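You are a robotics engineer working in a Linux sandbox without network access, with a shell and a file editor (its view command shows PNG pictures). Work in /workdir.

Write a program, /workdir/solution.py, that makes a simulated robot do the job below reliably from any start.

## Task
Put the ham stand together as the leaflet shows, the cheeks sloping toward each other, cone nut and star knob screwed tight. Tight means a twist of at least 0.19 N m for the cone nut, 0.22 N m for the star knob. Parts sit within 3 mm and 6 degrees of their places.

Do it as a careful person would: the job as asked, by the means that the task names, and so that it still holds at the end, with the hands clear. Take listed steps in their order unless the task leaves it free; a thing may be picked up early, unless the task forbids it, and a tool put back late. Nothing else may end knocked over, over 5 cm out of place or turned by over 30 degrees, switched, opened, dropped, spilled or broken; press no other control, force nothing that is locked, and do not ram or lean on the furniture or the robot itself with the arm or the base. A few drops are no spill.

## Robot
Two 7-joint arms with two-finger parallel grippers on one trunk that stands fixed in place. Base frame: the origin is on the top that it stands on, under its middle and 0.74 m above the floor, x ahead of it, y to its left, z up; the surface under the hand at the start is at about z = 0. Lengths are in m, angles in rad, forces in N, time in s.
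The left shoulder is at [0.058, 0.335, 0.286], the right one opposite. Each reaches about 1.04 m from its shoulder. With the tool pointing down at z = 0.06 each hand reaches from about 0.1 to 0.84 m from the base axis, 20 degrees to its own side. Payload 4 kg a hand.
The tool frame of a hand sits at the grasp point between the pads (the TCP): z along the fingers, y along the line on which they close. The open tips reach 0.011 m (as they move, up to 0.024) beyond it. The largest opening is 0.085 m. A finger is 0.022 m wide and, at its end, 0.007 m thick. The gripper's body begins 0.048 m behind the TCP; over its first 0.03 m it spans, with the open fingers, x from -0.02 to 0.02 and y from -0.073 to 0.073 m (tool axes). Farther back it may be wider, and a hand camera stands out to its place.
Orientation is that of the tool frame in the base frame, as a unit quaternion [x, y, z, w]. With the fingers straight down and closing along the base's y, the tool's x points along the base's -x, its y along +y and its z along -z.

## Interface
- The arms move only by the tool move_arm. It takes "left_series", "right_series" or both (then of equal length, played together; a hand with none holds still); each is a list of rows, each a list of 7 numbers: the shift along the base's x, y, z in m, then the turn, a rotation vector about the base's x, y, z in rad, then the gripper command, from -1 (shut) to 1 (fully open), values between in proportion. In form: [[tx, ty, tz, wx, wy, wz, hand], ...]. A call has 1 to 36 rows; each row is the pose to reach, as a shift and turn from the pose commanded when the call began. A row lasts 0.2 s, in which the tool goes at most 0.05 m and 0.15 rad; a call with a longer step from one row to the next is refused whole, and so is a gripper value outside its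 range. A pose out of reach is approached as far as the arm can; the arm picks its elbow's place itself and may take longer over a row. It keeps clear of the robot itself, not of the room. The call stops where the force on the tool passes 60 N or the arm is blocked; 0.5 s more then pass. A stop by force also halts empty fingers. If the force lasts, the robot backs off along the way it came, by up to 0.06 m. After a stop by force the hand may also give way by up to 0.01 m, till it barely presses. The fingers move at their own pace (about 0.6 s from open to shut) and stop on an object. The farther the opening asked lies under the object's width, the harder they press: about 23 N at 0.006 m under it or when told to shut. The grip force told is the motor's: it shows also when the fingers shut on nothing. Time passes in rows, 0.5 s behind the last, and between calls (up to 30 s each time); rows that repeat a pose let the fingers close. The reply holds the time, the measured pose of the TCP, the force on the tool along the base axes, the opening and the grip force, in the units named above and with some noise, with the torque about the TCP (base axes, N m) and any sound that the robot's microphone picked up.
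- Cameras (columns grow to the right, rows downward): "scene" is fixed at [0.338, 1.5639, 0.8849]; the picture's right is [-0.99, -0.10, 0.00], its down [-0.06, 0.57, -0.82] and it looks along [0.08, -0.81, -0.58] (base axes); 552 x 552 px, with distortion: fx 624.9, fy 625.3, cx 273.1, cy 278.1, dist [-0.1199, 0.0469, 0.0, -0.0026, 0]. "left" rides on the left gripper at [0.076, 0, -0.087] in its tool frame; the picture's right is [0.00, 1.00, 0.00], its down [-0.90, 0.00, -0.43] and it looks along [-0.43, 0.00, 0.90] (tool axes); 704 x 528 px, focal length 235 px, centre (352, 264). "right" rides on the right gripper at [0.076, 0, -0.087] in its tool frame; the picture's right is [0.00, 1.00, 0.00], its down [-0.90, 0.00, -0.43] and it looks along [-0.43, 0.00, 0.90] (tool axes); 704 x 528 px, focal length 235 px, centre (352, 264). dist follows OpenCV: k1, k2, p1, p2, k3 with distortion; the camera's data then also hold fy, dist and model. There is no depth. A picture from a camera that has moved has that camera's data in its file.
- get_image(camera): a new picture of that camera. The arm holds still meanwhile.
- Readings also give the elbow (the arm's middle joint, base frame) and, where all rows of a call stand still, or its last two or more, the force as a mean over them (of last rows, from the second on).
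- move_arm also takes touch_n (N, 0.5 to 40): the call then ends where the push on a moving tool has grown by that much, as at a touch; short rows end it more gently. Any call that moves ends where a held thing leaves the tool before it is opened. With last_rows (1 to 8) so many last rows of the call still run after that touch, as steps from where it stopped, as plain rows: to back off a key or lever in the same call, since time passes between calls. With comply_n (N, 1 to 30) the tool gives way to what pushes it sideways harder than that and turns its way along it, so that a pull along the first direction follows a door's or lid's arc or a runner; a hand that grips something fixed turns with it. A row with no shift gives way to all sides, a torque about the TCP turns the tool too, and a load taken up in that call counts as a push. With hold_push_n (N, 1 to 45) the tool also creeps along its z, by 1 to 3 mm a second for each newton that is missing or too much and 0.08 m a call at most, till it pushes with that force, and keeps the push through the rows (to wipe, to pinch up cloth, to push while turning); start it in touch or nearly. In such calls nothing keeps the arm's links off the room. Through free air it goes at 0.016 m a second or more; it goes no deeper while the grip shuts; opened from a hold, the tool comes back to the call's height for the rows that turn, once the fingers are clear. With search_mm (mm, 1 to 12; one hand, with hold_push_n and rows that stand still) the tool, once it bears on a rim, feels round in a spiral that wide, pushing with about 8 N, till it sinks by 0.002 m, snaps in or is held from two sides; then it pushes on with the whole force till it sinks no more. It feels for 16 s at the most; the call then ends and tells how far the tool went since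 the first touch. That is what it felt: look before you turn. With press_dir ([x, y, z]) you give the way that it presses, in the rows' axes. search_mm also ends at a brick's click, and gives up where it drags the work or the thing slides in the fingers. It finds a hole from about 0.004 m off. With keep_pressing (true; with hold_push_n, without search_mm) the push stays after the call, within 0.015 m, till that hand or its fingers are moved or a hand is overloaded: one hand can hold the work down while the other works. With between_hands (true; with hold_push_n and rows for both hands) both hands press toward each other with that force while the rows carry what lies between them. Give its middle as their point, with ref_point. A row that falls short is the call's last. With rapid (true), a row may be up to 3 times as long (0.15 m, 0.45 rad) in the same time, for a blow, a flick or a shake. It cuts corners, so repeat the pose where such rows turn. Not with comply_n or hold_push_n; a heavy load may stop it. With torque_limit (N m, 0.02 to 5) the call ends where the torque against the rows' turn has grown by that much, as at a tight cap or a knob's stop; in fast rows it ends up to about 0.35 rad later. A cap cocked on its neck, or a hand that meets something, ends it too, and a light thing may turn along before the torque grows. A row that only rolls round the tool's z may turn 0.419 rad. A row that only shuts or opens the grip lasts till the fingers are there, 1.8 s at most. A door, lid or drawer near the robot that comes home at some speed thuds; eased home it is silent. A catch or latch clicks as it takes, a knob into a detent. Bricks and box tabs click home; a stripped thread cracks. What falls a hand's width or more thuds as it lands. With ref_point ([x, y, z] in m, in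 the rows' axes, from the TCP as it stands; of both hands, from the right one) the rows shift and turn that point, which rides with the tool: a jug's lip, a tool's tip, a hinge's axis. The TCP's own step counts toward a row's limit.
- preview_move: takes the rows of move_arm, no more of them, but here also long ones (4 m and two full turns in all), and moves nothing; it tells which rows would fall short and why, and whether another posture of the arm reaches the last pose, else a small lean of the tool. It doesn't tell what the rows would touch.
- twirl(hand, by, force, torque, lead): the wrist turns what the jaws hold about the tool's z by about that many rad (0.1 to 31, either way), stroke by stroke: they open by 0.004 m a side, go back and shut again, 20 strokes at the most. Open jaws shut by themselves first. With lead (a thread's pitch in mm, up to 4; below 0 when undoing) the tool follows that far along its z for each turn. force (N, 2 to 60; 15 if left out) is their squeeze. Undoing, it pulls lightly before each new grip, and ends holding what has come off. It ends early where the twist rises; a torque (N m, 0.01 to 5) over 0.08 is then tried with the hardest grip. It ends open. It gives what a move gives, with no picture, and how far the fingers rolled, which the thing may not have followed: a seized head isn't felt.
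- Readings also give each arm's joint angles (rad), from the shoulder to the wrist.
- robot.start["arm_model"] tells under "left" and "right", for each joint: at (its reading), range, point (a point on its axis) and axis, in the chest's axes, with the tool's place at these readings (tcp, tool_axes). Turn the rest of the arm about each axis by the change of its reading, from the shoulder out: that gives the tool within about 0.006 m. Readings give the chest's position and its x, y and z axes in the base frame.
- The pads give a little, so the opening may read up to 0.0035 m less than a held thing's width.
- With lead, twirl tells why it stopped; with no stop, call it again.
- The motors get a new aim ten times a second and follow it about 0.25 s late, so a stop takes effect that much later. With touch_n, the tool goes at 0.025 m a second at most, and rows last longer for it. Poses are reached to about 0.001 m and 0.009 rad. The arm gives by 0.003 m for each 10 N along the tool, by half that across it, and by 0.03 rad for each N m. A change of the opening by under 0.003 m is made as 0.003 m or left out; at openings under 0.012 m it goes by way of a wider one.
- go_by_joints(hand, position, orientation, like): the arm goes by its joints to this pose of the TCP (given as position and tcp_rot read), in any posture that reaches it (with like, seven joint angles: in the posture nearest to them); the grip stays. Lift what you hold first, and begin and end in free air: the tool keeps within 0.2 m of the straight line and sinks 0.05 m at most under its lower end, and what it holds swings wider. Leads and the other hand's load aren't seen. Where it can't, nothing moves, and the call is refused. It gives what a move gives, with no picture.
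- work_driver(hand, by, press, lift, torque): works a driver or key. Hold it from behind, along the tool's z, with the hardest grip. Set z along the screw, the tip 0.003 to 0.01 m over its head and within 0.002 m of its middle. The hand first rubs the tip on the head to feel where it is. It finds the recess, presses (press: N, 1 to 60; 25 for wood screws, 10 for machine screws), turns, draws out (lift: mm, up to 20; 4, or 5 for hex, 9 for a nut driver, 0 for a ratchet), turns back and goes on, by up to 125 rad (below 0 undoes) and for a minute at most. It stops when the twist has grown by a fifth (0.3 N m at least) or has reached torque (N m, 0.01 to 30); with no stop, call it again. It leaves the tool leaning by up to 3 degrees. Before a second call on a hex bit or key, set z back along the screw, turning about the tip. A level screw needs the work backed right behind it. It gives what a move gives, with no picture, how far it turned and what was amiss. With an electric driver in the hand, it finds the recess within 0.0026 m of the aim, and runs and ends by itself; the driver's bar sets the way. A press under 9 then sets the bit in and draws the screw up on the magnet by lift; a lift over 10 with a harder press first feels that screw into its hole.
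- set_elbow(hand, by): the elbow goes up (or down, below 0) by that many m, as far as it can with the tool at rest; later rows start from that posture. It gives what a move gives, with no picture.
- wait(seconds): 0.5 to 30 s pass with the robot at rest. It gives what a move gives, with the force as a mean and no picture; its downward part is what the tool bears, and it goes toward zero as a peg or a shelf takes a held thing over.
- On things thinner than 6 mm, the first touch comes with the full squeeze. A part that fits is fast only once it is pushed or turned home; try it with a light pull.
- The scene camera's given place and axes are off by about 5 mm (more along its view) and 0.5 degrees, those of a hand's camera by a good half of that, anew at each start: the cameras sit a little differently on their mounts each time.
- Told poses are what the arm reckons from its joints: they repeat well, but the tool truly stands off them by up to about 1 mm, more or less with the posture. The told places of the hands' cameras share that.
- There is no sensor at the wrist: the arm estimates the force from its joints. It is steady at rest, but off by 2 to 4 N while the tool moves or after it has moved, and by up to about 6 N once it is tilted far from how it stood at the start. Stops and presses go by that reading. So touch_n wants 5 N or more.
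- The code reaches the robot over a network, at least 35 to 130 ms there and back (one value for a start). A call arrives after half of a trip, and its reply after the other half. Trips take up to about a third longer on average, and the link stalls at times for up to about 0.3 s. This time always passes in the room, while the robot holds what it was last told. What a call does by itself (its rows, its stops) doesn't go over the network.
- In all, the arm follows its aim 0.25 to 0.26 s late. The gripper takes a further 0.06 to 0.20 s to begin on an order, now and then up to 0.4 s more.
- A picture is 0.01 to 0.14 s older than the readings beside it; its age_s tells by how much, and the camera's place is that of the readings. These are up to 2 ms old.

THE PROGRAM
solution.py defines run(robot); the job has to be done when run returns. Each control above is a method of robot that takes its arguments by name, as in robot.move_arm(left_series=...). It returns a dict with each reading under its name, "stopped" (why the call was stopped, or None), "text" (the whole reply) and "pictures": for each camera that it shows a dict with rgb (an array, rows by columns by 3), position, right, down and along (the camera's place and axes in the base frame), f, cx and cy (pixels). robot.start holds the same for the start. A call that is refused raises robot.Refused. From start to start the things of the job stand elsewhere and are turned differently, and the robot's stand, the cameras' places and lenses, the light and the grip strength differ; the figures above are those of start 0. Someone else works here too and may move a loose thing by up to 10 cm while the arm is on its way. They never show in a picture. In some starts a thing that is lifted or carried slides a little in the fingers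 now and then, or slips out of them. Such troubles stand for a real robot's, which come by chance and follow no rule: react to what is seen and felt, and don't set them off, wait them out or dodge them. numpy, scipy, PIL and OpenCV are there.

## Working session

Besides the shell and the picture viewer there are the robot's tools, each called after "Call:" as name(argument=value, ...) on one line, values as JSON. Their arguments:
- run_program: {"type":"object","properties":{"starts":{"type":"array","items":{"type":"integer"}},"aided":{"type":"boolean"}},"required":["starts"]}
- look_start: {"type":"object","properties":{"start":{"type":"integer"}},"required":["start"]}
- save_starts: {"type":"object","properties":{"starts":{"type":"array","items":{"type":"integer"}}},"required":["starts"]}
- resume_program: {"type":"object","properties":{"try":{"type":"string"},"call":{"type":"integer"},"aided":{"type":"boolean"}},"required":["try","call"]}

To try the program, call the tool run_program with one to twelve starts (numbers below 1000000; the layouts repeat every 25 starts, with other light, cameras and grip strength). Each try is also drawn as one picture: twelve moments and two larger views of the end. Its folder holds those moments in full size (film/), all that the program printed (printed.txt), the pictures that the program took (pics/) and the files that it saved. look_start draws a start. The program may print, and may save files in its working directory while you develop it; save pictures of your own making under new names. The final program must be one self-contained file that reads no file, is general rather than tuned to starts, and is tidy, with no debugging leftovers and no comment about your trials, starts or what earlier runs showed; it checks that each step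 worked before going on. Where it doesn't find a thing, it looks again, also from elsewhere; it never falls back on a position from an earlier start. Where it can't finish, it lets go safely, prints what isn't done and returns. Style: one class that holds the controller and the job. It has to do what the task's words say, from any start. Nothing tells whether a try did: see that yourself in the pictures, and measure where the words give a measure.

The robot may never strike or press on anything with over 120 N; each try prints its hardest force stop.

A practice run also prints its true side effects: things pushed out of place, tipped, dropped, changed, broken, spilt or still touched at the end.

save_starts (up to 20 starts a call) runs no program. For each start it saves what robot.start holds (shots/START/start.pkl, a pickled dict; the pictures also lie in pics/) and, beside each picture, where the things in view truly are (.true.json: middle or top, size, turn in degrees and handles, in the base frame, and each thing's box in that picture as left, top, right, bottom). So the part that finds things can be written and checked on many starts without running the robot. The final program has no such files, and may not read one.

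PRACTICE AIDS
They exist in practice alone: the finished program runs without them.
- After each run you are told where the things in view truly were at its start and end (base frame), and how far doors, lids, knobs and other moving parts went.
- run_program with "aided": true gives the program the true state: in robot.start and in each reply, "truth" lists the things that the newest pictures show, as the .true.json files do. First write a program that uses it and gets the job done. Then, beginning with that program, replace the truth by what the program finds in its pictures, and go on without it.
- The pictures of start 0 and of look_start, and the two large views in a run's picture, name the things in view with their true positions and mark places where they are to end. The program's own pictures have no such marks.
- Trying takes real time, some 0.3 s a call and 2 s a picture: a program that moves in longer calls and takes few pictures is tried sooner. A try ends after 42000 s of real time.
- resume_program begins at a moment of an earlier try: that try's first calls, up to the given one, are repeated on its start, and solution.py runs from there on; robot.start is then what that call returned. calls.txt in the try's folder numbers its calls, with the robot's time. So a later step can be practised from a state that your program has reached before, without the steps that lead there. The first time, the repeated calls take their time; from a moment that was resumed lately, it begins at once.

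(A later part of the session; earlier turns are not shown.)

```bash
cd /workdir && cat dev/src/c_vision.py dev/src/c_visionb.py
```

```text
# ---------------------------------------------------------------- seeing

def make_view(picture):
    """A picture as a pinhole view: its told place, its lens and its brightness and colour planes."""
    rgb = np.asarray(picture["rgb"], np.uint8)
    focal, centre = picture["f"], np.array([picture["cx"], picture["cy"]]) - 0.5
    if picture.get("dist") is not None:
        lens = np.array([[focal, 0, centre[0]], [0, picture.get("fy", focal), centre[1]], [0, 0, 1]])
        ideal = np.array([[focal, 0, centre[0]], [0, focal, centre[1]], [0, 0, 1]])
        rgb = cv2.undistort(rgb, lens, np.asarray(picture["dist"], float), None, ideal)
    told = pose(picture["position"])
    axes = np.column_stack([picture["right"], picture["down"], picture["along"]])
    told[:3, :3] = Rotation.from_matrix(axes).as_matrix()
    red, green, blue = cv2.split(cv2.GaussianBlur(rgb.astype(np.float32), (0, 0), 0.7))
    planes = np.dstack([(red + green + blue) / 3, 0.9 * (red - blue), 1.1 * green - 0.55 * (red + blue)])
    return Record(rgb=rgb, planes=planes, size=np.array(rgb.shape[1::-1]), focal=focal, centre=centre, told=told,
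                  mount=np.eye(4), screens=[], cues={})


def eye_of(view):
    return view.told @ view.mount


def project(view, local):
    """Pixels of points given in the camera's frame, and whether they lie in the picture."""
    pixels = view.centre + view.focal * local[..., :2] / np.maximum(local[..., 2:], 1e-3)
    across, down = pixels[..., 0], pixels[..., 1]
    inside = (across > 3) & (across < view.size[0] - 4) & (down > 3) & (down < view.size[1] - 4)
    return pixels, inside & (local[..., 2] > 0.02)


def sample(image, pixels):
    pixels = pixels.astype(np.float32)
    return cv2.remap(image, pixels[..., 0], pixels[..., 1], cv2.INTER_LINEAR, borderMode=cv2.BORDER_REPLICATE)


def screened(points, eye, planes, skin=0.0):
    """Whether a convex solid, grown by skin, stands between each point and the eye."""
    start = points @ planes[:, :3].T + planes[:, 3] - skin
    rate = (eye - points) @ planes[:, :3].T
    crossing = -start / np.where(np.abs(rate) < 1e-12, 1e-12, rate)
    enters = np.where(rate < 0, crossing, 0).max(axis=1).clip(0)
    leaves = np.where(rate >= 0, crossing, 1).min(axis=1).clip(None, 1)
    return enters < leaves


def hidden(points, eye, screens):
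    """Whether any of the screens, each a pose, a model and a skin, stands between each point and the eye."""
    found = np.zeros(len(points), bool)
    for frame, screen, skin in screens:
        local = carry(inverse(frame), np.vstack([points, eye]))
        for planes in screen.planes:
            found |= screened(local[:-1], local[-1], planes, skin)
    return found


def visible_edges(model, place, view, spacing=3.0):
    """Points along the edges of a model that a view can show, with their directions and edge numbers."""
    eye = (inverse(place) @ eye_of(view))[:3, 3]
    middles = model.ends.mean(axis=1)
    facing = dot(model.normals, unit(eye - middles)[:, None]) > 0.02
    outline = facing[:, 0] != facing[:, 1]
    spans = model.ends[:, 1] - model.ends[:, 0]
    pixels = view.focal * length(np.cross(spans, unit(eye - middles))) / length(eye - middles)
    counts = np.where(outline | (model.sharp & facing[:, 0]), np.ceil(pixels / spacing), 0).astype(int)
    edge = np.repeat(np.arange(len(counts)), counts)
    share = (np.arange(len(edge)) - np.repeat(np.cumsum(counts) - counts, counts) + 0.5) / counts[edge]
    points = model.ends[edge, 0] + share[:, None] * spans[edge]
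    seen = project(view, carry(inverse(eye_of(view)) @ place, points))[1]
    for index, planes in enumerate(model.planes):
        seen &= (model.owner[edge] == index) | ~screened(points, eye, planes, 0.05 * MM)
    seen[seen] = ~hidden(carry(place, points[seen]), eye_of(view)[:3, 3], view.screens)
    edge = edge[seen]
    return Record(points=points[seen], along=unit(spans[edge]), edge=edge, share=share[seen],
                  weight=(pixels[edge] / counts[edge] / spacing), outline=outline[edge])


def nearest_edges(view, pixels, normals, reach):
    """For each pixel, how far along its normal the picture's edge lies, and how clear that edge is (0 to 1)."""
    steps = np.arange(-2 * int(reach) - 3, 2 * int(reach) + 4) * 0.5
    line = pixels[:, None] + steps[:, None] * normals[:, None]
    aside = normals[:, None, ::-1] * (1, -1)
    profile = sum(sample(view.planes, line + shift * aside) for shift in (-1, 0, 1)) / 3
    slope = length(profile[:, 2:] - profile[:, :-2])
    before, peak, after = slope[:, :-2], slope[:, 1:-1], slope[:, 2:]
    contrast = peak / (profile[:, 2:-2, 0] + 40)
    clear = np.where((peak > before) & (peak >= after), contrast ** 2 / (contrast ** 2 + 0.035 ** 2), 0)
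    merit = clear * contrast ** 0.25 * np.exp(-0.5 * (steps[2:-2] / (0.7 * reach)) ** 2)
    best = np.arange(len(pixels)), merit.argmax(axis=1)
    bend = np.minimum(before[best] - 2 * peak[best] + after[best], -1e-6)
    between = (0.25 * (before[best] - after[best]) / bend).clip(-0.25, 0.25)
    return steps[2:-2][best[1]] + between, clear[best]


def edge_terms(model, place, view, reach):
    """Gaps between a model's edges and the picture's, and their rates for a twist of the camera."""
    edges = visible_edges(model, place, view)
    if len(edges.points) < 5:
        return None
    frame = inverse(eye_of(view)) @ place
    local = carry(frame, edges.points)
    pixels = project(view, local)[0]
    normals = unit(project(view, carry(frame, edges.points + 1e-4 * edges.along))[0] - pixels)[:, ::-1] * (1, -1)
    edges.gap, edges.clear = nearest_edges(view, pixels, normals, reach)
    depth = local[:, 2:]
    pull = view.focal / depth * np.column_stack([normals, -dot(normals, local[:, :2] / depth)])
    edges.rates = np.hstack([pull, np.cross(local, pull)])
    edges.pixels, edges.across = pixels, normals
    return edges


def twist_map(frame):
    """Takes a twist (shift, turn) about a frame's origin and axes into the frame's parent."""
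    axes, origin = frame[:3, :3], frame[:3, 3]
    return np.block([[axes, np.cross(origin, axes.T).T], [np.zeros((3, 3)), axes]])


def fit(model, place, views, freedom, pivot=None, reaches=(6, 4, 3, 2, 2, 2), calibrate=False):
    """Moves a model till its edges lie on those of the views.

    freedom gives the doubt of the first guess, as three shifts and three turns about pivot.
    With calibrate, the mount that the views share is corrected too.
    Returns the place and the share of its edges that the pictures confirm.
    """
    pivot = pose(place[:3, 3]) if pivot is None else pivot
    doubt = np.concatenate([freedom, MOUNT_DOUBT if calibrate else []])
    moved, support = np.zeros(len(doubt)), 0.0
    for reach in reaches:
        rates, gaps, weights, clear = [], [], [], []
        for view in views:
            terms = edge_terms(model, place, view, reach)
            if terms is not None:
                own = terms.rates @ twist_map(inverse(eye_of(view)) @ pivot)
                rates.append(np.hstack([own, -terms.rates]) if calibrate else own)
                gaps.append(terms.gap)
                weights.append(terms.weight)
                clear.append(terms.clear)
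        if not rates:
            return place, 0.0
        rates, (gaps, weights, clear) = np.vstack(rates) * doubt, map(np.concatenate, (gaps, weights, clear))
        step = np.zeros(len(doubt))
        for scale in (reach, 0.5 * reach, 0.3 * reach, 0.3 * reach):
            trust = weights * clear / (1 + ((gaps - rates @ step) / scale) ** 2) ** 2
            step = np.linalg.solve(rates.T * trust @ rates + np.eye(len(doubt)), rates.T @ (trust * gaps) - moved)
        moved += step
        support = np.average(clear * np.exp(-0.5 * (gaps - rates @ step) ** 2), weights=weights)
        step = step * doubt
        place = pivot @ pose(step[:3], step[3:6]) @ inverse(pivot) @ place
        if calibrate:
            views[0].mount[:] = views[0].mount @ pose(step[6:9], step[9:])
    return place, support


MOUNT_DOUBT = (0.004, 0.004, 0.004, 0.008, 0.008, 0.008)


# ---------------------------------------------------------------- searching

# Each material's warmth, greenness and lightness, as logarithms against the table's, and their spreads.
MATERIALS = {
    "table": ((-0.01, 0.0, -0.02), (0.05, 0.011, 0.13)),
    "shade": ((-0.11, -0.003, -0.45), (0.07, 0.012, 0.3)),
    "walnut": ((0.53, -0.06, -0.35), (0.17, 0.02, 0.35)),
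    "beech": ((0.63, 0.07, -0.1), (0.18, 0.035, 0.45)),
    "brass": ((0.62, 0.18, -0.1), (0.22, 0.045, 0.45)),
    "blue": ((-0.56, -0.065, -0.4), (0.13, 0.025, 0.5)),
    "paper": ((0.06, 0.005, 0.3), (0.07, 0.015, 0.18)),
    "steel": ((-0.09, -0.022, 0.25), (0.08, 0.015, 0.25)),
    "black": ((-0.08, -0.027, -0.7), (0.07, 0.017, 0.35)),
}
SLANTS = 12


def read_cues(view):
    """Notes how much each pixel looks like each material, and how far it is from an edge of each slant."""
    red, green, blue = cv2.split(np.log(cv2.GaussianBlur(view.rgb.astype(np.float32), (0, 0), 1.0) + 6))
    tones = np.dstack([red - blue, green - (red + blue) / 2, (red + green + blue) / 3])
    grey = (np.abs(tones - (0.02, 0.015, 4.9)) < (0.3, 0.07, 0.55)).all(axis=2)
    tones -= np.median(tones[grey], axis=0) if grey.any() else (0.02, 0.015, 4.9)
    fits = {name: (1 + (((tones - np.float32(mean)) / np.float32(spread)) ** 2).sum(axis=2) / 6) ** -4
            for name, (mean, spread) in MATERIALS.items()}
    total = sum(fits.values()) + 0.01
    view.cues.update({name: each / total for name, each in fits.items()})

    across, down = (cv2.Sobel(view.planes, -1, *axis) / (4 * view.planes[..., :1] + 160) for axis in ((1, 0), (0, 1)))
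    slant = np.arctan2(2 * dot(across, down), dot(across, across) - dot(down, down)) / 2
    slope = 1000 * np.sqrt(dot(across, across) + dot(down, down))
    edges = cv2.Canny(np.int16(slope * np.cos(slant)), np.int16(slope * np.sin(slant)), 35, 60, L2gradient=True) > 0
    alike = [edges & (np.cos(2 * (slant - index * np.pi / SLANTS)) > np.cos(0.62)) for index in range(SLANTS)]
    view.cues["edges"] = np.float16([cv2.distanceTransform(np.uint8(~each), cv2.DIST_L2, 3).clip(0, 99) for each in alike])


def rays_of(view, across, down):
    return np.stack([across - view.centre[0], down - view.centre[1], np.full(across.shape, view.focal)], -1) / view.focal


def depth_map(view):
    """For every second pixel, the depth of the nearest among the view's screens."""
    depth = np.full(view.size[::-1] // 2, np.inf, np.float32)
    for frame, screen, skin in view.screens:
        local = inverse(eye_of(view)) @ frame
        for corners, planes in zip(screen.solids, screen.planes):
            corners, planes = carry(local, corners), np.float32(planes @ inverse(local))
            pixels = project(view, corners)[0] / 2
            low, high = (np.clip(end, 0, view.size // 2).astype(int) for end in (pixels.min(0) - 3, pixels.max(0) + 4))
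            if corners[:, 2].max() > 0.02:
                rates = np.float32(rays_of(view, *2 * np.mgrid[low[1]:high[1], low[0]:high[0]][::-1])) @ planes[:, :3].T
                crossing = (skin - planes[:, 3]) / np.where(rates == 0, 1e-9, rates)
                enters, leaves = np.where(rates < 0, crossing, 0).max(-1), np.where(rates >= 0, crossing, 9).min(-1)
                patch = depth[low[1]:high[1], low[0]:high[0]]
                np.minimum(patch, np.where(enters < leaves, enters, np.inf), out=patch)
    return depth


@functools.cache
def aspects(name):
    """How a kind of thing looks from all sides: points on its edges, on its faces and just beside its outline."""
    kind, chance = KINDS[name], np.random.default_rng(0)
    heights, angles = np.linspace(-0.993, 0.993, 150), 2.4 * np.arange(150)
    sides = np.column_stack([np.sqrt(1 - heights ** 2) * np.cos(angles), np.sqrt(1 - heights ** 2) * np.sin(angles), heights])
    distance, found = 0.25 + kind.radius, []
    for side in sides:
        eye = pose(kind.middle + distance * side, Rotation.align_vectors([-side], [Z])[0].as_rotvec())
        view = Record(told=eye, mount=np.eye(4), size=np.array([160, 160]), centre=np.array([80, 80]), screens=[],
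                      focal=60 * 0.25 / kind.radius)
        edges = visible_edges(kind.model, np.eye(4), view, 1.5)
        weights = np.cumsum(edges.weight * (1 + edges.outline))
        chosen = chance.permutation(np.searchsorted(weights, (np.arange(64) + 0.5) / 64 * weights[-1]))
        view.screens = [(np.eye(4), kind.model, 0)]
        depth = depth_map(view).clip(0, 9)
        margin = np.ones((2 * int(2 + 0.05 / kind.radius) + 1,) * 2)
        wider, widest = cv2.erode(depth, np.ones((3, 3))), cv2.erode(depth, margin)
        patches = []
        for mask in (depth < 9, (widest < 9) & (wider == 9)):
            rows, columns = np.argwhere(mask)[chance.permutation(np.linspace(0, mask.sum() - 1, 32).astype(int))].T
            reach = np.where(depth < 9, depth, widest)[rows, columns, None]
            patches.append(carry(eye, rays_of(view, 2 * columns, 2 * rows) * reach))
        found.append((edges.points[chosen], edges.along[chosen], *patches))
    edges, along, within, beside = map(np.float32, zip(*found))
    return Record(sides=np.float32(sides), edges=edges, along=along, within=within, beside=beside)


def probe(view, local):
    """The pixels of points in the camera's frame, and whether the view shows them."""
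    pixels, inside = project(view, local)
    columns, rows = np.moveaxis(np.where(inside[..., None], pixels + 0.5, 0).astype(np.intp), -1, 0)
    return rows, columns, inside & (local[..., 2] < view.depth[rows // 2, columns // 2] - 0.002)


def likeness(kind, places, views, blur, count=64, benefit=0.0):
    """How well a thing at each of these places agrees with the views: near 1 if wholly, near 0 if by chance.

    What the views hardly show is given the benefit as its value.
    """
    looks = aspects(kind.name)
    sums, weights = np.zeros((2, 3, len(places)))
    for view in views:
        frames = np.float32(inverse(eye_of(view)) @ places)
        middles = carry(frames, np.float32([kind.middle]))[:, 0]
        scale = view.focal / np.maximum(middles[:, 2], 0.05)
        near = (np.abs(project(view, middles)[0] - view.centre) < view.centre + (scale * kind.radius)[:, None]).all(1)
        frames, scale = frames[near], scale[near]
        side = np.argmin(np.einsum("ni,nij->nj", middles[near], frames[:, :3, :3]) @ looks.sides.T, axis=1)

        local = carry(frames, looks.edges[side, :count])
        along = looks.along[side, :count] @ np.swapaxes(frames[:, :3, :3], 1, 2)
        along = along[..., :2] * local[..., 2:] - local[..., :2] * along[..., 2:]
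        slants = np.rint(heading(along) * (SLANTS / np.pi) + SLANTS // 2).astype(np.intp) % SLANTS
        rows, columns, shown = probe(view, local)
        gaps = np.float32(view.cues["edges"][slants, rows, columns]) / np.float32(1 + blur * scale[:, None])
        findings = [(1 / (1 + gaps ** 2), shown)]
        for points in (looks.within, looks.beside):
            rows, columns, shown = probe(view, carry(frames, points[side, :count // 2]))
            findings.append((view.cues[kind.colour][rows, columns], shown))
        for index, (values, shown) in enumerate(findings):
            sums[index, near] += (values * shown).mean(axis=1) * scale
            weights[index, near] += shown.mean(axis=1) * scale
    edges, within, beside = (sums + 150 * benefit) / (weights + 150)
    return 0.6 * edges + 0.4 * (within - 0.6 * beside)


def distinct(kind, places, scores, count):
    """The best places, leaving out those that lie close to a better one."""
    order = np.argsort(-scores)[:60 * count]
    corners = np.vstack([kind.middle, kind.middle + 0.6 * kind.radius * (Z if kind.round else np.eye(3))])
    marks, chosen = carry(places[order], corners), []
    while len(order) and len(chosen) < count:
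        chosen.append(order[0])
        far = length(marks - marks[0]).max(axis=1) > 0.35 * kind.radius
        order, marks = order[far], marks[far]
    return places[chosen]


def climb(kind, places, views, freedom, chance):
    """Lets the most promising guesses grope their way to the best agreement. Returns a few, the best one first.

    freedom weighs the shifts along and the turns about the base's axes by which they may move.
    """
    size = 0.004 + 0.1 * min(kind.radius, 0.12)
    places = distinct(kind, places, likeness(kind, places, views, size, 32), 60)
    for stage in range(12):
        blur = size * 0.8 ** stage
        steps = chance.normal(size=(20, len(places), 6)) * blur * np.repeat([1, 1.6 / kind.radius], 3) * freedom
        steps *= chance.uniform(size=steps.shape) < np.linspace(0, 1, 20)[:, None, None] ** 0.5
        middles = carry(places, kind.middle[None])[:, 0]
        tried = pose(middles + steps[..., :3], steps[..., 3:]) @ pose(-middles) @ places
        scores = likeness(kind, tried.reshape(-1, 4, 4), views, 0.7 * blur).reshape(20, -1)
        places = distinct(kind, tried[scores.argmax(axis=0), np.arange(len(places))], scores.max(axis=0),
                          max(4, int(60 * 0.75 ** stage)))
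    return places


def both_ways(kind, places):
    """Some guesses, and the best two of them turned end for end."""
    middles = carry(places[:2], kind.middle[None])[:, 0]
    return places if kind.round else np.vstack([places, pose(middles, np.pi * Z) @ pose(-middles) @ places[:2]])


def settle(kind, places, views, freedom, pivot=None, steady=0.0):
    """Fits a few guesses to the edges. Returns the best one and its merit.

    A close call goes to the first guess, and by steady so does one that would take a long way from there.
    """
    fitted, support = map(np.array, zip(*(fit(kind.model, place, views, freedom, pivot) for place in places)))
    merits = likeness(kind, fitted, views, 0.5 * MM) * (0.4 + support)
    ways = np.array([length(shift) + 0.03 * turn for shift, turn, _ in (misfit(kind, each, places[0]) for each in fitted)])
    best = np.argmax(merits + 0.02 * (np.arange(len(merits)) == 0) - steady * ways)
    idle_turn = kind.round * turn_between(np.eye(4), inverse(fitted[best]) @ places[0])[2]
    return fitted[best] @ spin(idle_turn), merits[best]


def on_table(spots, radius, views):
    """Whether the views show some of the table's top at a radius round these spots."""
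    rings, top, seen = np.float32(spots[:, None] + ring(radius, 0, 6)), 0, 0
    for view in views:
        rows, columns, shown = probe(view, carry(np.float32(inverse(eye_of(view))), rings))
        top += (shown * (view.cues["table"] + view.cues["shade"])[rows, columns]).sum(axis=1)
        seen += shown.sum(axis=1)
    return top >= 0.15 * seen
```

```bash
cd /workdir && cat dev/src/d_motion.py dev/src/e_control.py
```

```text
# ---------------------------------------------------------------- the arms

HANDS = ("left", "right")
UPPER_ARM, FOREARM, WRIST_TO_TCP, FULL_OPENING = 0.4208, 0.3143, 0.3095, 0.085
CAMERA = pose((0.076, 0, -0.087), (0, -0.442, 0)) @ spin(np.pi / 2)
MAST = hulls([lathe((52, 0), (52, 90), count=12), box((-160, 60), 64, (85, 120)),
              np.vstack([box((-45, 5), 30, (110, 120)), box((-300, -170), 60, (690, 700))])])
COLUMN = hulls([lathe((55, 0), (55, 345), count=12)])


def posture(shoulder, tools):
    """Elbow, wrist and last joint of an arm with its elbow up, and its slack: below 0 it is out of its range."""
    along = tools[..., :3, 2]
    wrist = tools[..., :3, 3] - WRIST_TO_TCP * along
    stretch, line = length(wrist - shoulder), unit(wrist - shoulder)
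    side = unit(np.cross(Z, line))
    out = (UPPER_ARM ** 2 - FOREARM ** 2 + stretch ** 2) / (2 * stretch)
    rise = np.sqrt((UPPER_ARM ** 2 - out ** 2).clip(0))
    elbow = shoulder + out[..., None] * line + rise[..., None] * np.cross(line, side)
    forearm = unit(wrist - elbow)
    hinge = unit(np.cross(forearm, along))
    bend, twist = np.arccos(dot(forearm, along).clip(-1, 1)), np.arccos(dot(side, hinge).clip(-1, 1))
    roll = np.arctan2(dot(np.cross(hinge, -tools[..., :3, 1]), along), dot(hinge, -tools[..., :3, 1]))
    slack = np.min([(0.730 - stretch) / 0.04, (stretch - 0.25) / 0.04, (bend - 0.25) / 0.25, (1.98 - bend) / 0.25,
                    (2.0 - twist) / 0.4, (2.9 - np.abs(roll)) / 0.4, (2.5 - np.abs(heading(line))) / 0.4,
                    (dot(elbow - shoulder, np.cross(side, Z)) - 0.03) / 0.05,
                    (length((wrist - shoulder)[..., :2]) - 0.13) / 0.06], axis=0)
    return Record(elbow=elbow, wrist=wrist, roll=roll, slack=slack)


def to_polar(shoulder, tool):
    """A tool pose as the wrist's bearing and distance, the TCP's height, the tool's lean (2) and its roll."""
    arm = posture(shoulder, tool)
    bearing = heading(arm.wrist - shoulder)
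    local = (spin(-bearing) @ tool)[:3, :3]
    lean = unit(np.cross(-Z, local[:, 2])) * np.arccos(np.clip(-local[2, 2], -1, 1))
    roll = heading(Rotation.from_rotvec(-lean).apply(local[:, 0]))
    roll -= 2 * np.pi * np.round((roll + arm.roll) / (2 * np.pi))
    return np.array([bearing, length((arm.wrist - shoulder)[:2]), tool[2, 3], lean[0], lean[1], roll])


def from_polar(shoulder, polar):
    tools = spin(polar[:, 0]) @ pose(turn=polar[:, [3, 4, 4]] * (1, 1, 0)) @ spin(polar[:, 5]) @ spin(np.pi, X)
    outward = np.column_stack([np.cos(polar[:, 0]), np.sin(polar[:, 0])])
    tools[:, :2, 3] = shoulder[:2] + polar[:, 1:2] * outward + WRIST_TO_TCP * tools[:, :2, 2]
    tools[:, 2, 3] = polar[:, 2]
    return tools


def polar_span(change):
    """About how far the hand moves, in m, for a change of polar coordinates."""
    return length(change * (0.6, 1, 1, 0.3, 0.3, 0.2))


def polar_path(stations):
    legs = [np.linspace(start, end, int(polar_span(end - start) / 0.012) + 2)[1:]
            for start, end in zip(stations, stations[1:])]
    return np.vstack([stations[0], *legs])


def detours(first, last, chance):
    """Stations between two polar poses: the direct way, ways at several heights, then ways drawn by chance."""
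    def lifted(polar, height):
        height = max(height, polar[2])
        rise = height + WRIST_TO_TCP * np.cos(length(polar[3:5])) - 0.286
        nearest = 0.08 + np.sqrt(max(FOREARM ** 2 - (UPPER_ARM - rise) ** 2, 0))
        farthest = np.sqrt(max(0.72 ** 2 - rise ** 2, 0.04))
        return np.array([polar[0], np.clip(polar[1], nearest, farthest), height, *polar[3:]])

    yield [first, last]
    for height in (0.3, 0.38, 0.46, 0.24, 0.19, 0.14, 0.0):
        yield [first, lifted(first, height), lifted(last, height), last]
    while True:
        middle = first + chance.uniform(size=6) * (last - first) + chance.normal(size=6) * (0.2, 0.1, 0, 0.2, 0.2, 0.3)
        heights = chance.uniform(0.05, 0.5, size=3)
        yield [first, lifted(first, heights[0]), lifted(middle, heights[1]), lifted(last, heights[2]), last]


def paced(tools, step):
    """Rows along a path, at most a step apart, that start and end gently."""
    tools = np.array(tools)
    ways = np.maximum(length(np.diff(tools[:, :3, 3], axis=0)), length(turn_between(tools[:-1], tools[1:])) / 3)
    along = np.append(0, np.cumsum(ways + 1e-9))
    count = int(along[-1] / step) + 3
    speeds = np.minimum(np.minimum(np.arange(count), np.arange(count)[::-1]) + 1, 3)
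    at = (np.cumsum(speeds) / speeds.sum() * along[-1]).clip(None, along[-1])
    turns = Slerp(along, Rotation.from_matrix(tools[:, :3, :3]))(at).as_rotvec()
    return pose(np.column_stack([np.interp(at, along, tools[:, axis, 3]) for axis in range(3)]), turns)


def straight(start, end, step=0.01):
    """Poses from one to another, the first left out."""
    shift, turn = end[:3, 3] - start[:3, 3], turn_between(start, end)
    count = int(max(length(shift) / step, length(turn) / (4 * step))) + 1
    share = np.arange(1, count + 1)[:, None] / count
    tools = pose(turn=share * turn) @ start
    tools[:, :3, 3] = start[:3, 3] + share * shift
    return tools


def hand_balls(opening):
    """The hand as balls (x, y, z, radius) in the tool's frame."""
    tip, half = fingertip(opening), opening / 2
    balls = [(0, 0, z, 0.04) for z in (-0.11, -0.14, -0.17, -0.2, -0.24)]
    balls += [(0, 0, -0.3, 0.06), (0.083, 0, -0.095, 0.026), (-0.038, 0, -0.095, 0.028), (0.068, 0, -0.149, 0.022)]
    for side in (1, -1):
        balls += [(0, side * 0.02, -0.07, 0.022), (0.068, side * 0.03, -0.149, 0.022)]
        balls += [(x, side * (half + y), tip, 0) for x in (-0.0105, 0.0105) for y in (0, 0.007)]
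        balls += [(x, side * (half + 0.004), tip - back, 0.004)
                  for x in (-0.007, 0, 0.007) for back in (0.004, 0.012, 0.02, 0.028)]
        knuckles = np.linspace((half + 0.013, tip - 0.038), (0.054 + 0.12 * opening, -0.06 - 0.2 * opening), 5)
        balls += [(x, side * y, z, 0.01) for x in (-0.01, 0.01) for y, z in knuckles]
    return np.array(balls)


def hand_screens(opening):
    """The hand as solids that hide things from its own camera."""
    tip, half = fingertip(opening) / MM, opening / 2 / MM
    finger = [box(23, (half + 1.5, half + 8), (tip - 38, tip + 1)),
              np.vstack([box(16, (half + 7, half + 11), (tip - 6, tip)), box(22, (half + 4, half + 17), (tip - 52, tip - 36))]),
              np.vstack([box(39, (half - 5, half + 7), (tip - 52, tip - 46)), box(39, (6, 20), (-95, -85))]),
              np.vstack([box(30, (half + 5, half + 29), (tip - 56, tip - 46)), box(30, (20, 78), (-110, -80))])]
    palm = np.vstack([box(34, 34, (-60, -52)), ring(38, -110, 8), ring(38, -76, 8)])
    return hulls([palm] + [solid * (1, side, 1) for solid in finger for side in (1, -1)])


def limb_balls(shoulder, elbow, wrist):
    """Balls along an arm from its shoulder to its wrist, wider about the elbow, whose place is less sure."""
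    share = np.linspace(0.15, 1, 7)[:, None]
    elbow, wrist = elbow[..., None, :], wrist[..., None, :]
    centres = np.concatenate([shoulder + share * (elbow - shoulder), wrist + share * (elbow - wrist)], axis=-2)
    return centres, 0.05 + 0.025 * np.tile(share[:, 0], 2)


def obstacle(frame, model):
    corners = np.vstack(model.solids)
    middle = (corners.min(axis=0) + corners.max(axis=0)) / 2
    return Record(planes=[planes @ inverse(frame) for planes in model.planes], middle=carry(frame, middle[None])[0],
                  radius=length(corners - middle).max())


def clearance(centres, radii, obstacles, far=0.05):
    """For each set of balls, the least gap to the table and to the obstacles, up to far."""
    radii = np.broadcast_to(radii, centres.shape[:-1])
    gaps = np.minimum(centres[..., 2] - radii, far)
    for each in obstacles:
        near = length(centres - each.middle) < each.radius + radii + far
        if near.any():
            points = np.vstack([centres[near].T, np.ones(near.sum())])
            depth = np.min([(planes @ points).max(axis=0) for planes in each.planes], axis=0)
            gaps[near] = np.minimum(gaps[near], depth - radii[near])
    return gaps.min(axis=-1)


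# ---------------------------------------------------------------- the controller and the job

STAND_OFF, HOVER, RELEASE, CATCH, REGRIP_COST = 0.08, 0.008, 0.009, 0.0007, 4.0
DOUBTFUL, LIKELY, SURE = 0.3, 0.42, 0.7
FLAT, LYING = (0.004, 0.004, 0.00003, 0.001, 0.001, 0.05), (0.004, 0.004, 0.002, 0.01, 0.01, 0.05)
LOOSE = (0.004, 0.004, 0.004, 0.05, 0.05, 0.05)
NUDGED, UPSET = (0.003, 0.003, 0.006, 0.03, 0.03, 0.1), (0.008, 0.008, 0.01, 0.25, 0.25, 0.2)
GRIPPED, SLIDING = (0.003, 0.001, 0.003, 0.02, 0.05, 0.02), (0.01, 0.0005, 0.01, 0.02, 0.3, 0.02)


class HamStand:
    """Finds the parts of the ham stand and puts them together as the leaflet shows."""

    def __init__(self, robot):
        self.robot, self.state = robot, robot.start
        chest = np.array(robot.start["chest position"])
        self.shoulders = {hand: chest + np.array(robot.start["arm_model"][hand]["point"][0]) * (1, 1, 0)
                          for hand in HANDS}
        self.jaws = {hand: FULL_OPENING for hand in HANDS}
        self.loads = {hand: None for hand in HANDS}
        self.mounts = {camera: np.eye(4) for camera in HANDS + ("scene",)}
        self.calibrated, self.working, self.screwed = set(), None, {}
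        self.things, self.built, self.tried_grips = {}, {}, []
        self.unseen = [obstacle(np.eye(4), hulls([box(3000, 3000, (0, 270))]))]
        self.chance = np.random.default_rng(0)

    # ------------------------------------------------------------ readings and plain moves

    @staticmethod
    def require(condition, trouble):
        if not condition:
            raise RuntimeError(trouble)

    def order(self, control, **arguments):
        self.state = {**self.state, **getattr(self.robot, control)(**arguments)}
        return self.state["stopped"]

    def tool(self, hand):
        return pose(self.state[hand + "_position"], Rotation.from_quat(self.state[hand + "_tcp_rot"]).as_rotvec())

    def opening(self, hand):
        return self.state[hand + "_gripper_width"]

    def force(self, hand):
        return np.array(self.state[hand + "_wrist_force"])

    def rows(self, hand, moves, **options):
        """One call of move_arm; moves are shifts and turns from where the hand stands."""
        command = 2 * self.jaws[hand] / FULL_OPENING - 1
        series = [[*map(float, move), float(command)] for move in moves]
        stopped = self.order("move_arm", **{hand + "_series": series}, **options)
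        load = self.loads[hand]
        if load:
            load.thing.place = self.tool(hand) @ load.place
            if self.opening(hand) < 0.0012 or "left the tool" in (stopped or ""):
                self.loads[hand] = None
                load.thing.place[2, 3] -= lowest(load.thing.kind, load.thing.place)
                raise RuntimeError(f"the {load.thing.name} slipped out of the fingers")
        return stopped

    def play(self, hand, tools, rest=0, **options):
        """Runs the tool through poses, and lets it rest at the last one for some rows."""
        tools = np.vstack([tools, *[tools[-1:]] * rest])
        for leg in np.array_split(tools, len(tools) // 36 + 1):
            start = self.tool(hand)
            if stopped := self.rows(hand, np.hstack([leg[:, :3, 3] - start[:3, 3], turn_between(start, leg)]), **options):
                return stopped
        return None

    def glide(self, hand, goal, step=0.015, rest=0, **options):
        """Moves the tool straight to a pose nearby."""
        start = self.tool(hand)
        return self.play(hand, paced([start, *straight(start, goal)], step), rest, **options)

    def nudge(self, hand, shift, step=0.005, rest=0, **options):
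        """Shifts the pose that was last commanded, which under load is not quite the one that is read."""
        count = min(int(length(shift) / step) + 1, 30)
        moves = [np.append(shift * row / count, (0, 0, 0)) for row in range(1, count + 1)]
        return self.rows(hand, moves + moves[-1:] * rest, **options)

    def set_jaws(self, hand, opening):
        self.jaws[hand] = float(np.clip(opening, 0, FULL_OPENING))
        self.rows(hand, np.zeros((2, 6)))

    # ------------------------------------------------------------ moving through the room

    def arm_solids(self, hand):
        shoulder, tool = self.shoulders[hand], self.tool(hand)
        joints = [shoulder * (1, 1, 0), shoulder, np.array(self.state[hand + "_elbow"]),
                  *carry(tool, np.outer((-WRIST_TO_TCP, -0.05), Z))]
        limbs = [np.vstack([ball(size) + end / MM for end in ends])
                 for size, ends in zip((60, 65, 60, 100), zip(joints, joints[1:]))]
        return hulls(limbs + [carry(tool, box(50, 150, (-60, 25)) * MM) / MM])

    def obstacles(self, hand, without=()):
        """What an arm has to keep clear of: the mast, the other arm unless that will make way, and the known things."""
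        other, carried = HANDS[hand == "left"], [load.thing.name for load in self.loads.values() if load]
        arm = (pose(self.shoulders[other] * (1, 1, 0)), COLUMN) if other == self.working else (np.eye(4), self.arm_solids(other))
        return [obstacle(np.eye(4), MAST), obstacle(*arm)] + [
            obstacle(thing.place, thing.kind.bulk) for thing in self.things.values()
            if thing.name not in (*without, *carried)]

    def room(self, hand, tools, balls, obstacles):
        """For each tool pose, the least gap that the hand and its arm keep, and the slack of the arm's joints."""
        shoulder = self.shoulders[hand]
        arm = posture(shoulder, tools)
        gaps = np.full(arm.slack.shape, -1.0)
        able = arm.slack > -0.3
        gaps[able] = np.minimum(
            clearance(carry(tools[able], balls[:, :3]), balls[:, 3],
                      obstacles + self.unseen + [obstacle(pose(shoulder * (1, 1, 0)), COLUMN)]),
            clearance(*limb_balls(shoulder, arm.elbow[able], arm.wrist[able]), obstacles))
        return gaps, arm.slack

    def body(self, hand):
        """The hand and what it carries, as balls in the tool's frame."""
        load = self.loads[hand]
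        balls = hand_balls(self.opening(hand))
        if load:
            points = carry(load.place, load.thing.kind.outline)
            balls = np.vstack([balls, np.column_stack([points, np.zeros(len(points))])])
        return balls

    def route(self, hand, goal):
        """The cheapest clear path to a tool pose, among some that rise, swing round the shoulder and sink."""
        shoulder, start = self.shoulders[hand], self.tool(hand)
        first, last = to_polar(shoulder, start), to_polar(shoulder, goal)
        balls, obstacles = self.body(hand), self.obstacles(hand)
        end_gaps, end_slack = self.room(hand, np.array([start, goal]), balls, obstacles)
        best, least, patience = None, np.inf, 400
        for count, stations in enumerate(detours(first, last, self.chance)):
            if count > patience:
                break
            polar = polar_path(stations)
            tools, along = from_polar(shoulder, polar), np.append(0, np.cumsum(polar_span(np.diff(polar, axis=0))))
            to_ends = np.array([along, along[-1] - along])
            needed = (end_slack[:, None].clip(None, 0) - 0.02 + 3 * to_ends).min(axis=0).clip(None, 0)
            if along[-1] > least or (posture(shoulder, tools).slack < needed).any():
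                continue
            gaps = self.room(hand, tools, balls, obstacles)[0]
            wanted = (end_gaps[:, None] - 0.003 + 0.15 * to_ends).min(axis=0).clip(None, 0.02)
            if (gaps < wanted.clip(None, 0.005)).any():
                continue
            lack = (wanted - gaps).max().clip(0)
            patience = min(patience, 60 if lack else 12)
            low = (carry(tools, balls[:, :3])[..., 2] - balls[:, 3]).min(axis=1)
            sideways = length(np.diff(tools[:, :2, 3], axis=0))
            height_cost = 6 * (low - 0.06).clip(0) if self.loads[hand] else 25 * (0.22 - low).clip(0)
            cost = along[-1] + 200 * lack + sideways @ (height_cost + 100 * (0.05 - gaps))[1:]
            if cost < least:
                best, least = tools, cost
        return best

    def raise_elbow(self, hand):
        """Brings the elbow back up, where the paths were planned for it."""
        if length(posture(self.shoulders[hand], self.tool(hand)).elbow - self.state[hand + "_elbow"]) > 0.05:
            self.order("set_elbow", hand=hand, by=0.3)

    def unwind(self, hand):
        """Brings an arm whose joints have wound up back into its plain posture, high above the work."""
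        angles, shoulder = self.state[hand + "_joint angles"], self.shoulders[hand]
        if max(abs(angles[2]), abs(angles[4]) - 0.8) > 1.6:
            self.glide(hand, pose(max(0.42 - self.tool(hand)[2, 3], 0) * Z) @ self.tool(hand), 0.03)
            bearing = heading(self.tool(hand)[:3, 3] - shoulder)
            tool = from_polar(shoulder, np.array([[bearing, 0.42, 0.45, 0, 0, 0]]))[0]
            self.order("go_by_joints", hand=hand, position=tool[:3, 3].tolist(),
                       orientation=Rotation.from_matrix(tool[:3, :3]).as_quat().tolist(),
                       like=[float(bearing if hand == "right" else -bearing), 0.3, 0, 1.3, 0, 1.5, 0])

    def travel(self, hand, goal):
        """Takes the hand through free air to a pose and lets it settle there. Tells whether it arrived."""
        for _ in range(4):
            self.raise_elbow(hand)
            self.unwind(hand)
            path = self.route(hand, goal)
            if path is None:
                return False
            path = paced(path, 0.03 if self.loads[hand] else 0.04)
            for leg in np.array_split(path, len(path) // 16 + 1):
                if self.play(hand, leg) or apart(self.tool(hand), leg[-1]) > 0.006:
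                    break
                self.raise_elbow(hand)
            if apart(self.tool(hand), goal) < 0.006:
                self.play(hand, goal[None], rest=1)
                return True
        return False

    def wake(self, hand):
        """Lifts a hand from where it starts, and rolls its wrist away from the end of its range."""
        tool = self.tool(hand)
        self.glide(hand, pose(max(0.36 - tool[2, 3], 0) * Z) @ tool, 0.03)
        roll = self.state[hand + "_joint angles"][6] * (1 if hand == "left" else -1)
        self.glide(hand, self.tool(hand) @ spin(np.clip(roll, -1.5, 1.5) - roll), 0.04)

    def park(self, hand):
        """Puts an idle hand out of the way, high up at its own side."""
        shoulder, side = self.shoulders[hand], 1 if hand == "left" else -1
        return any(self.travel(hand, from_polar(shoulder, np.array([[side * bearing, 0.42, 0.42, 0, 0, 0]]))[0])
                   for bearing in (1.3, 0.9, 0.5))
```

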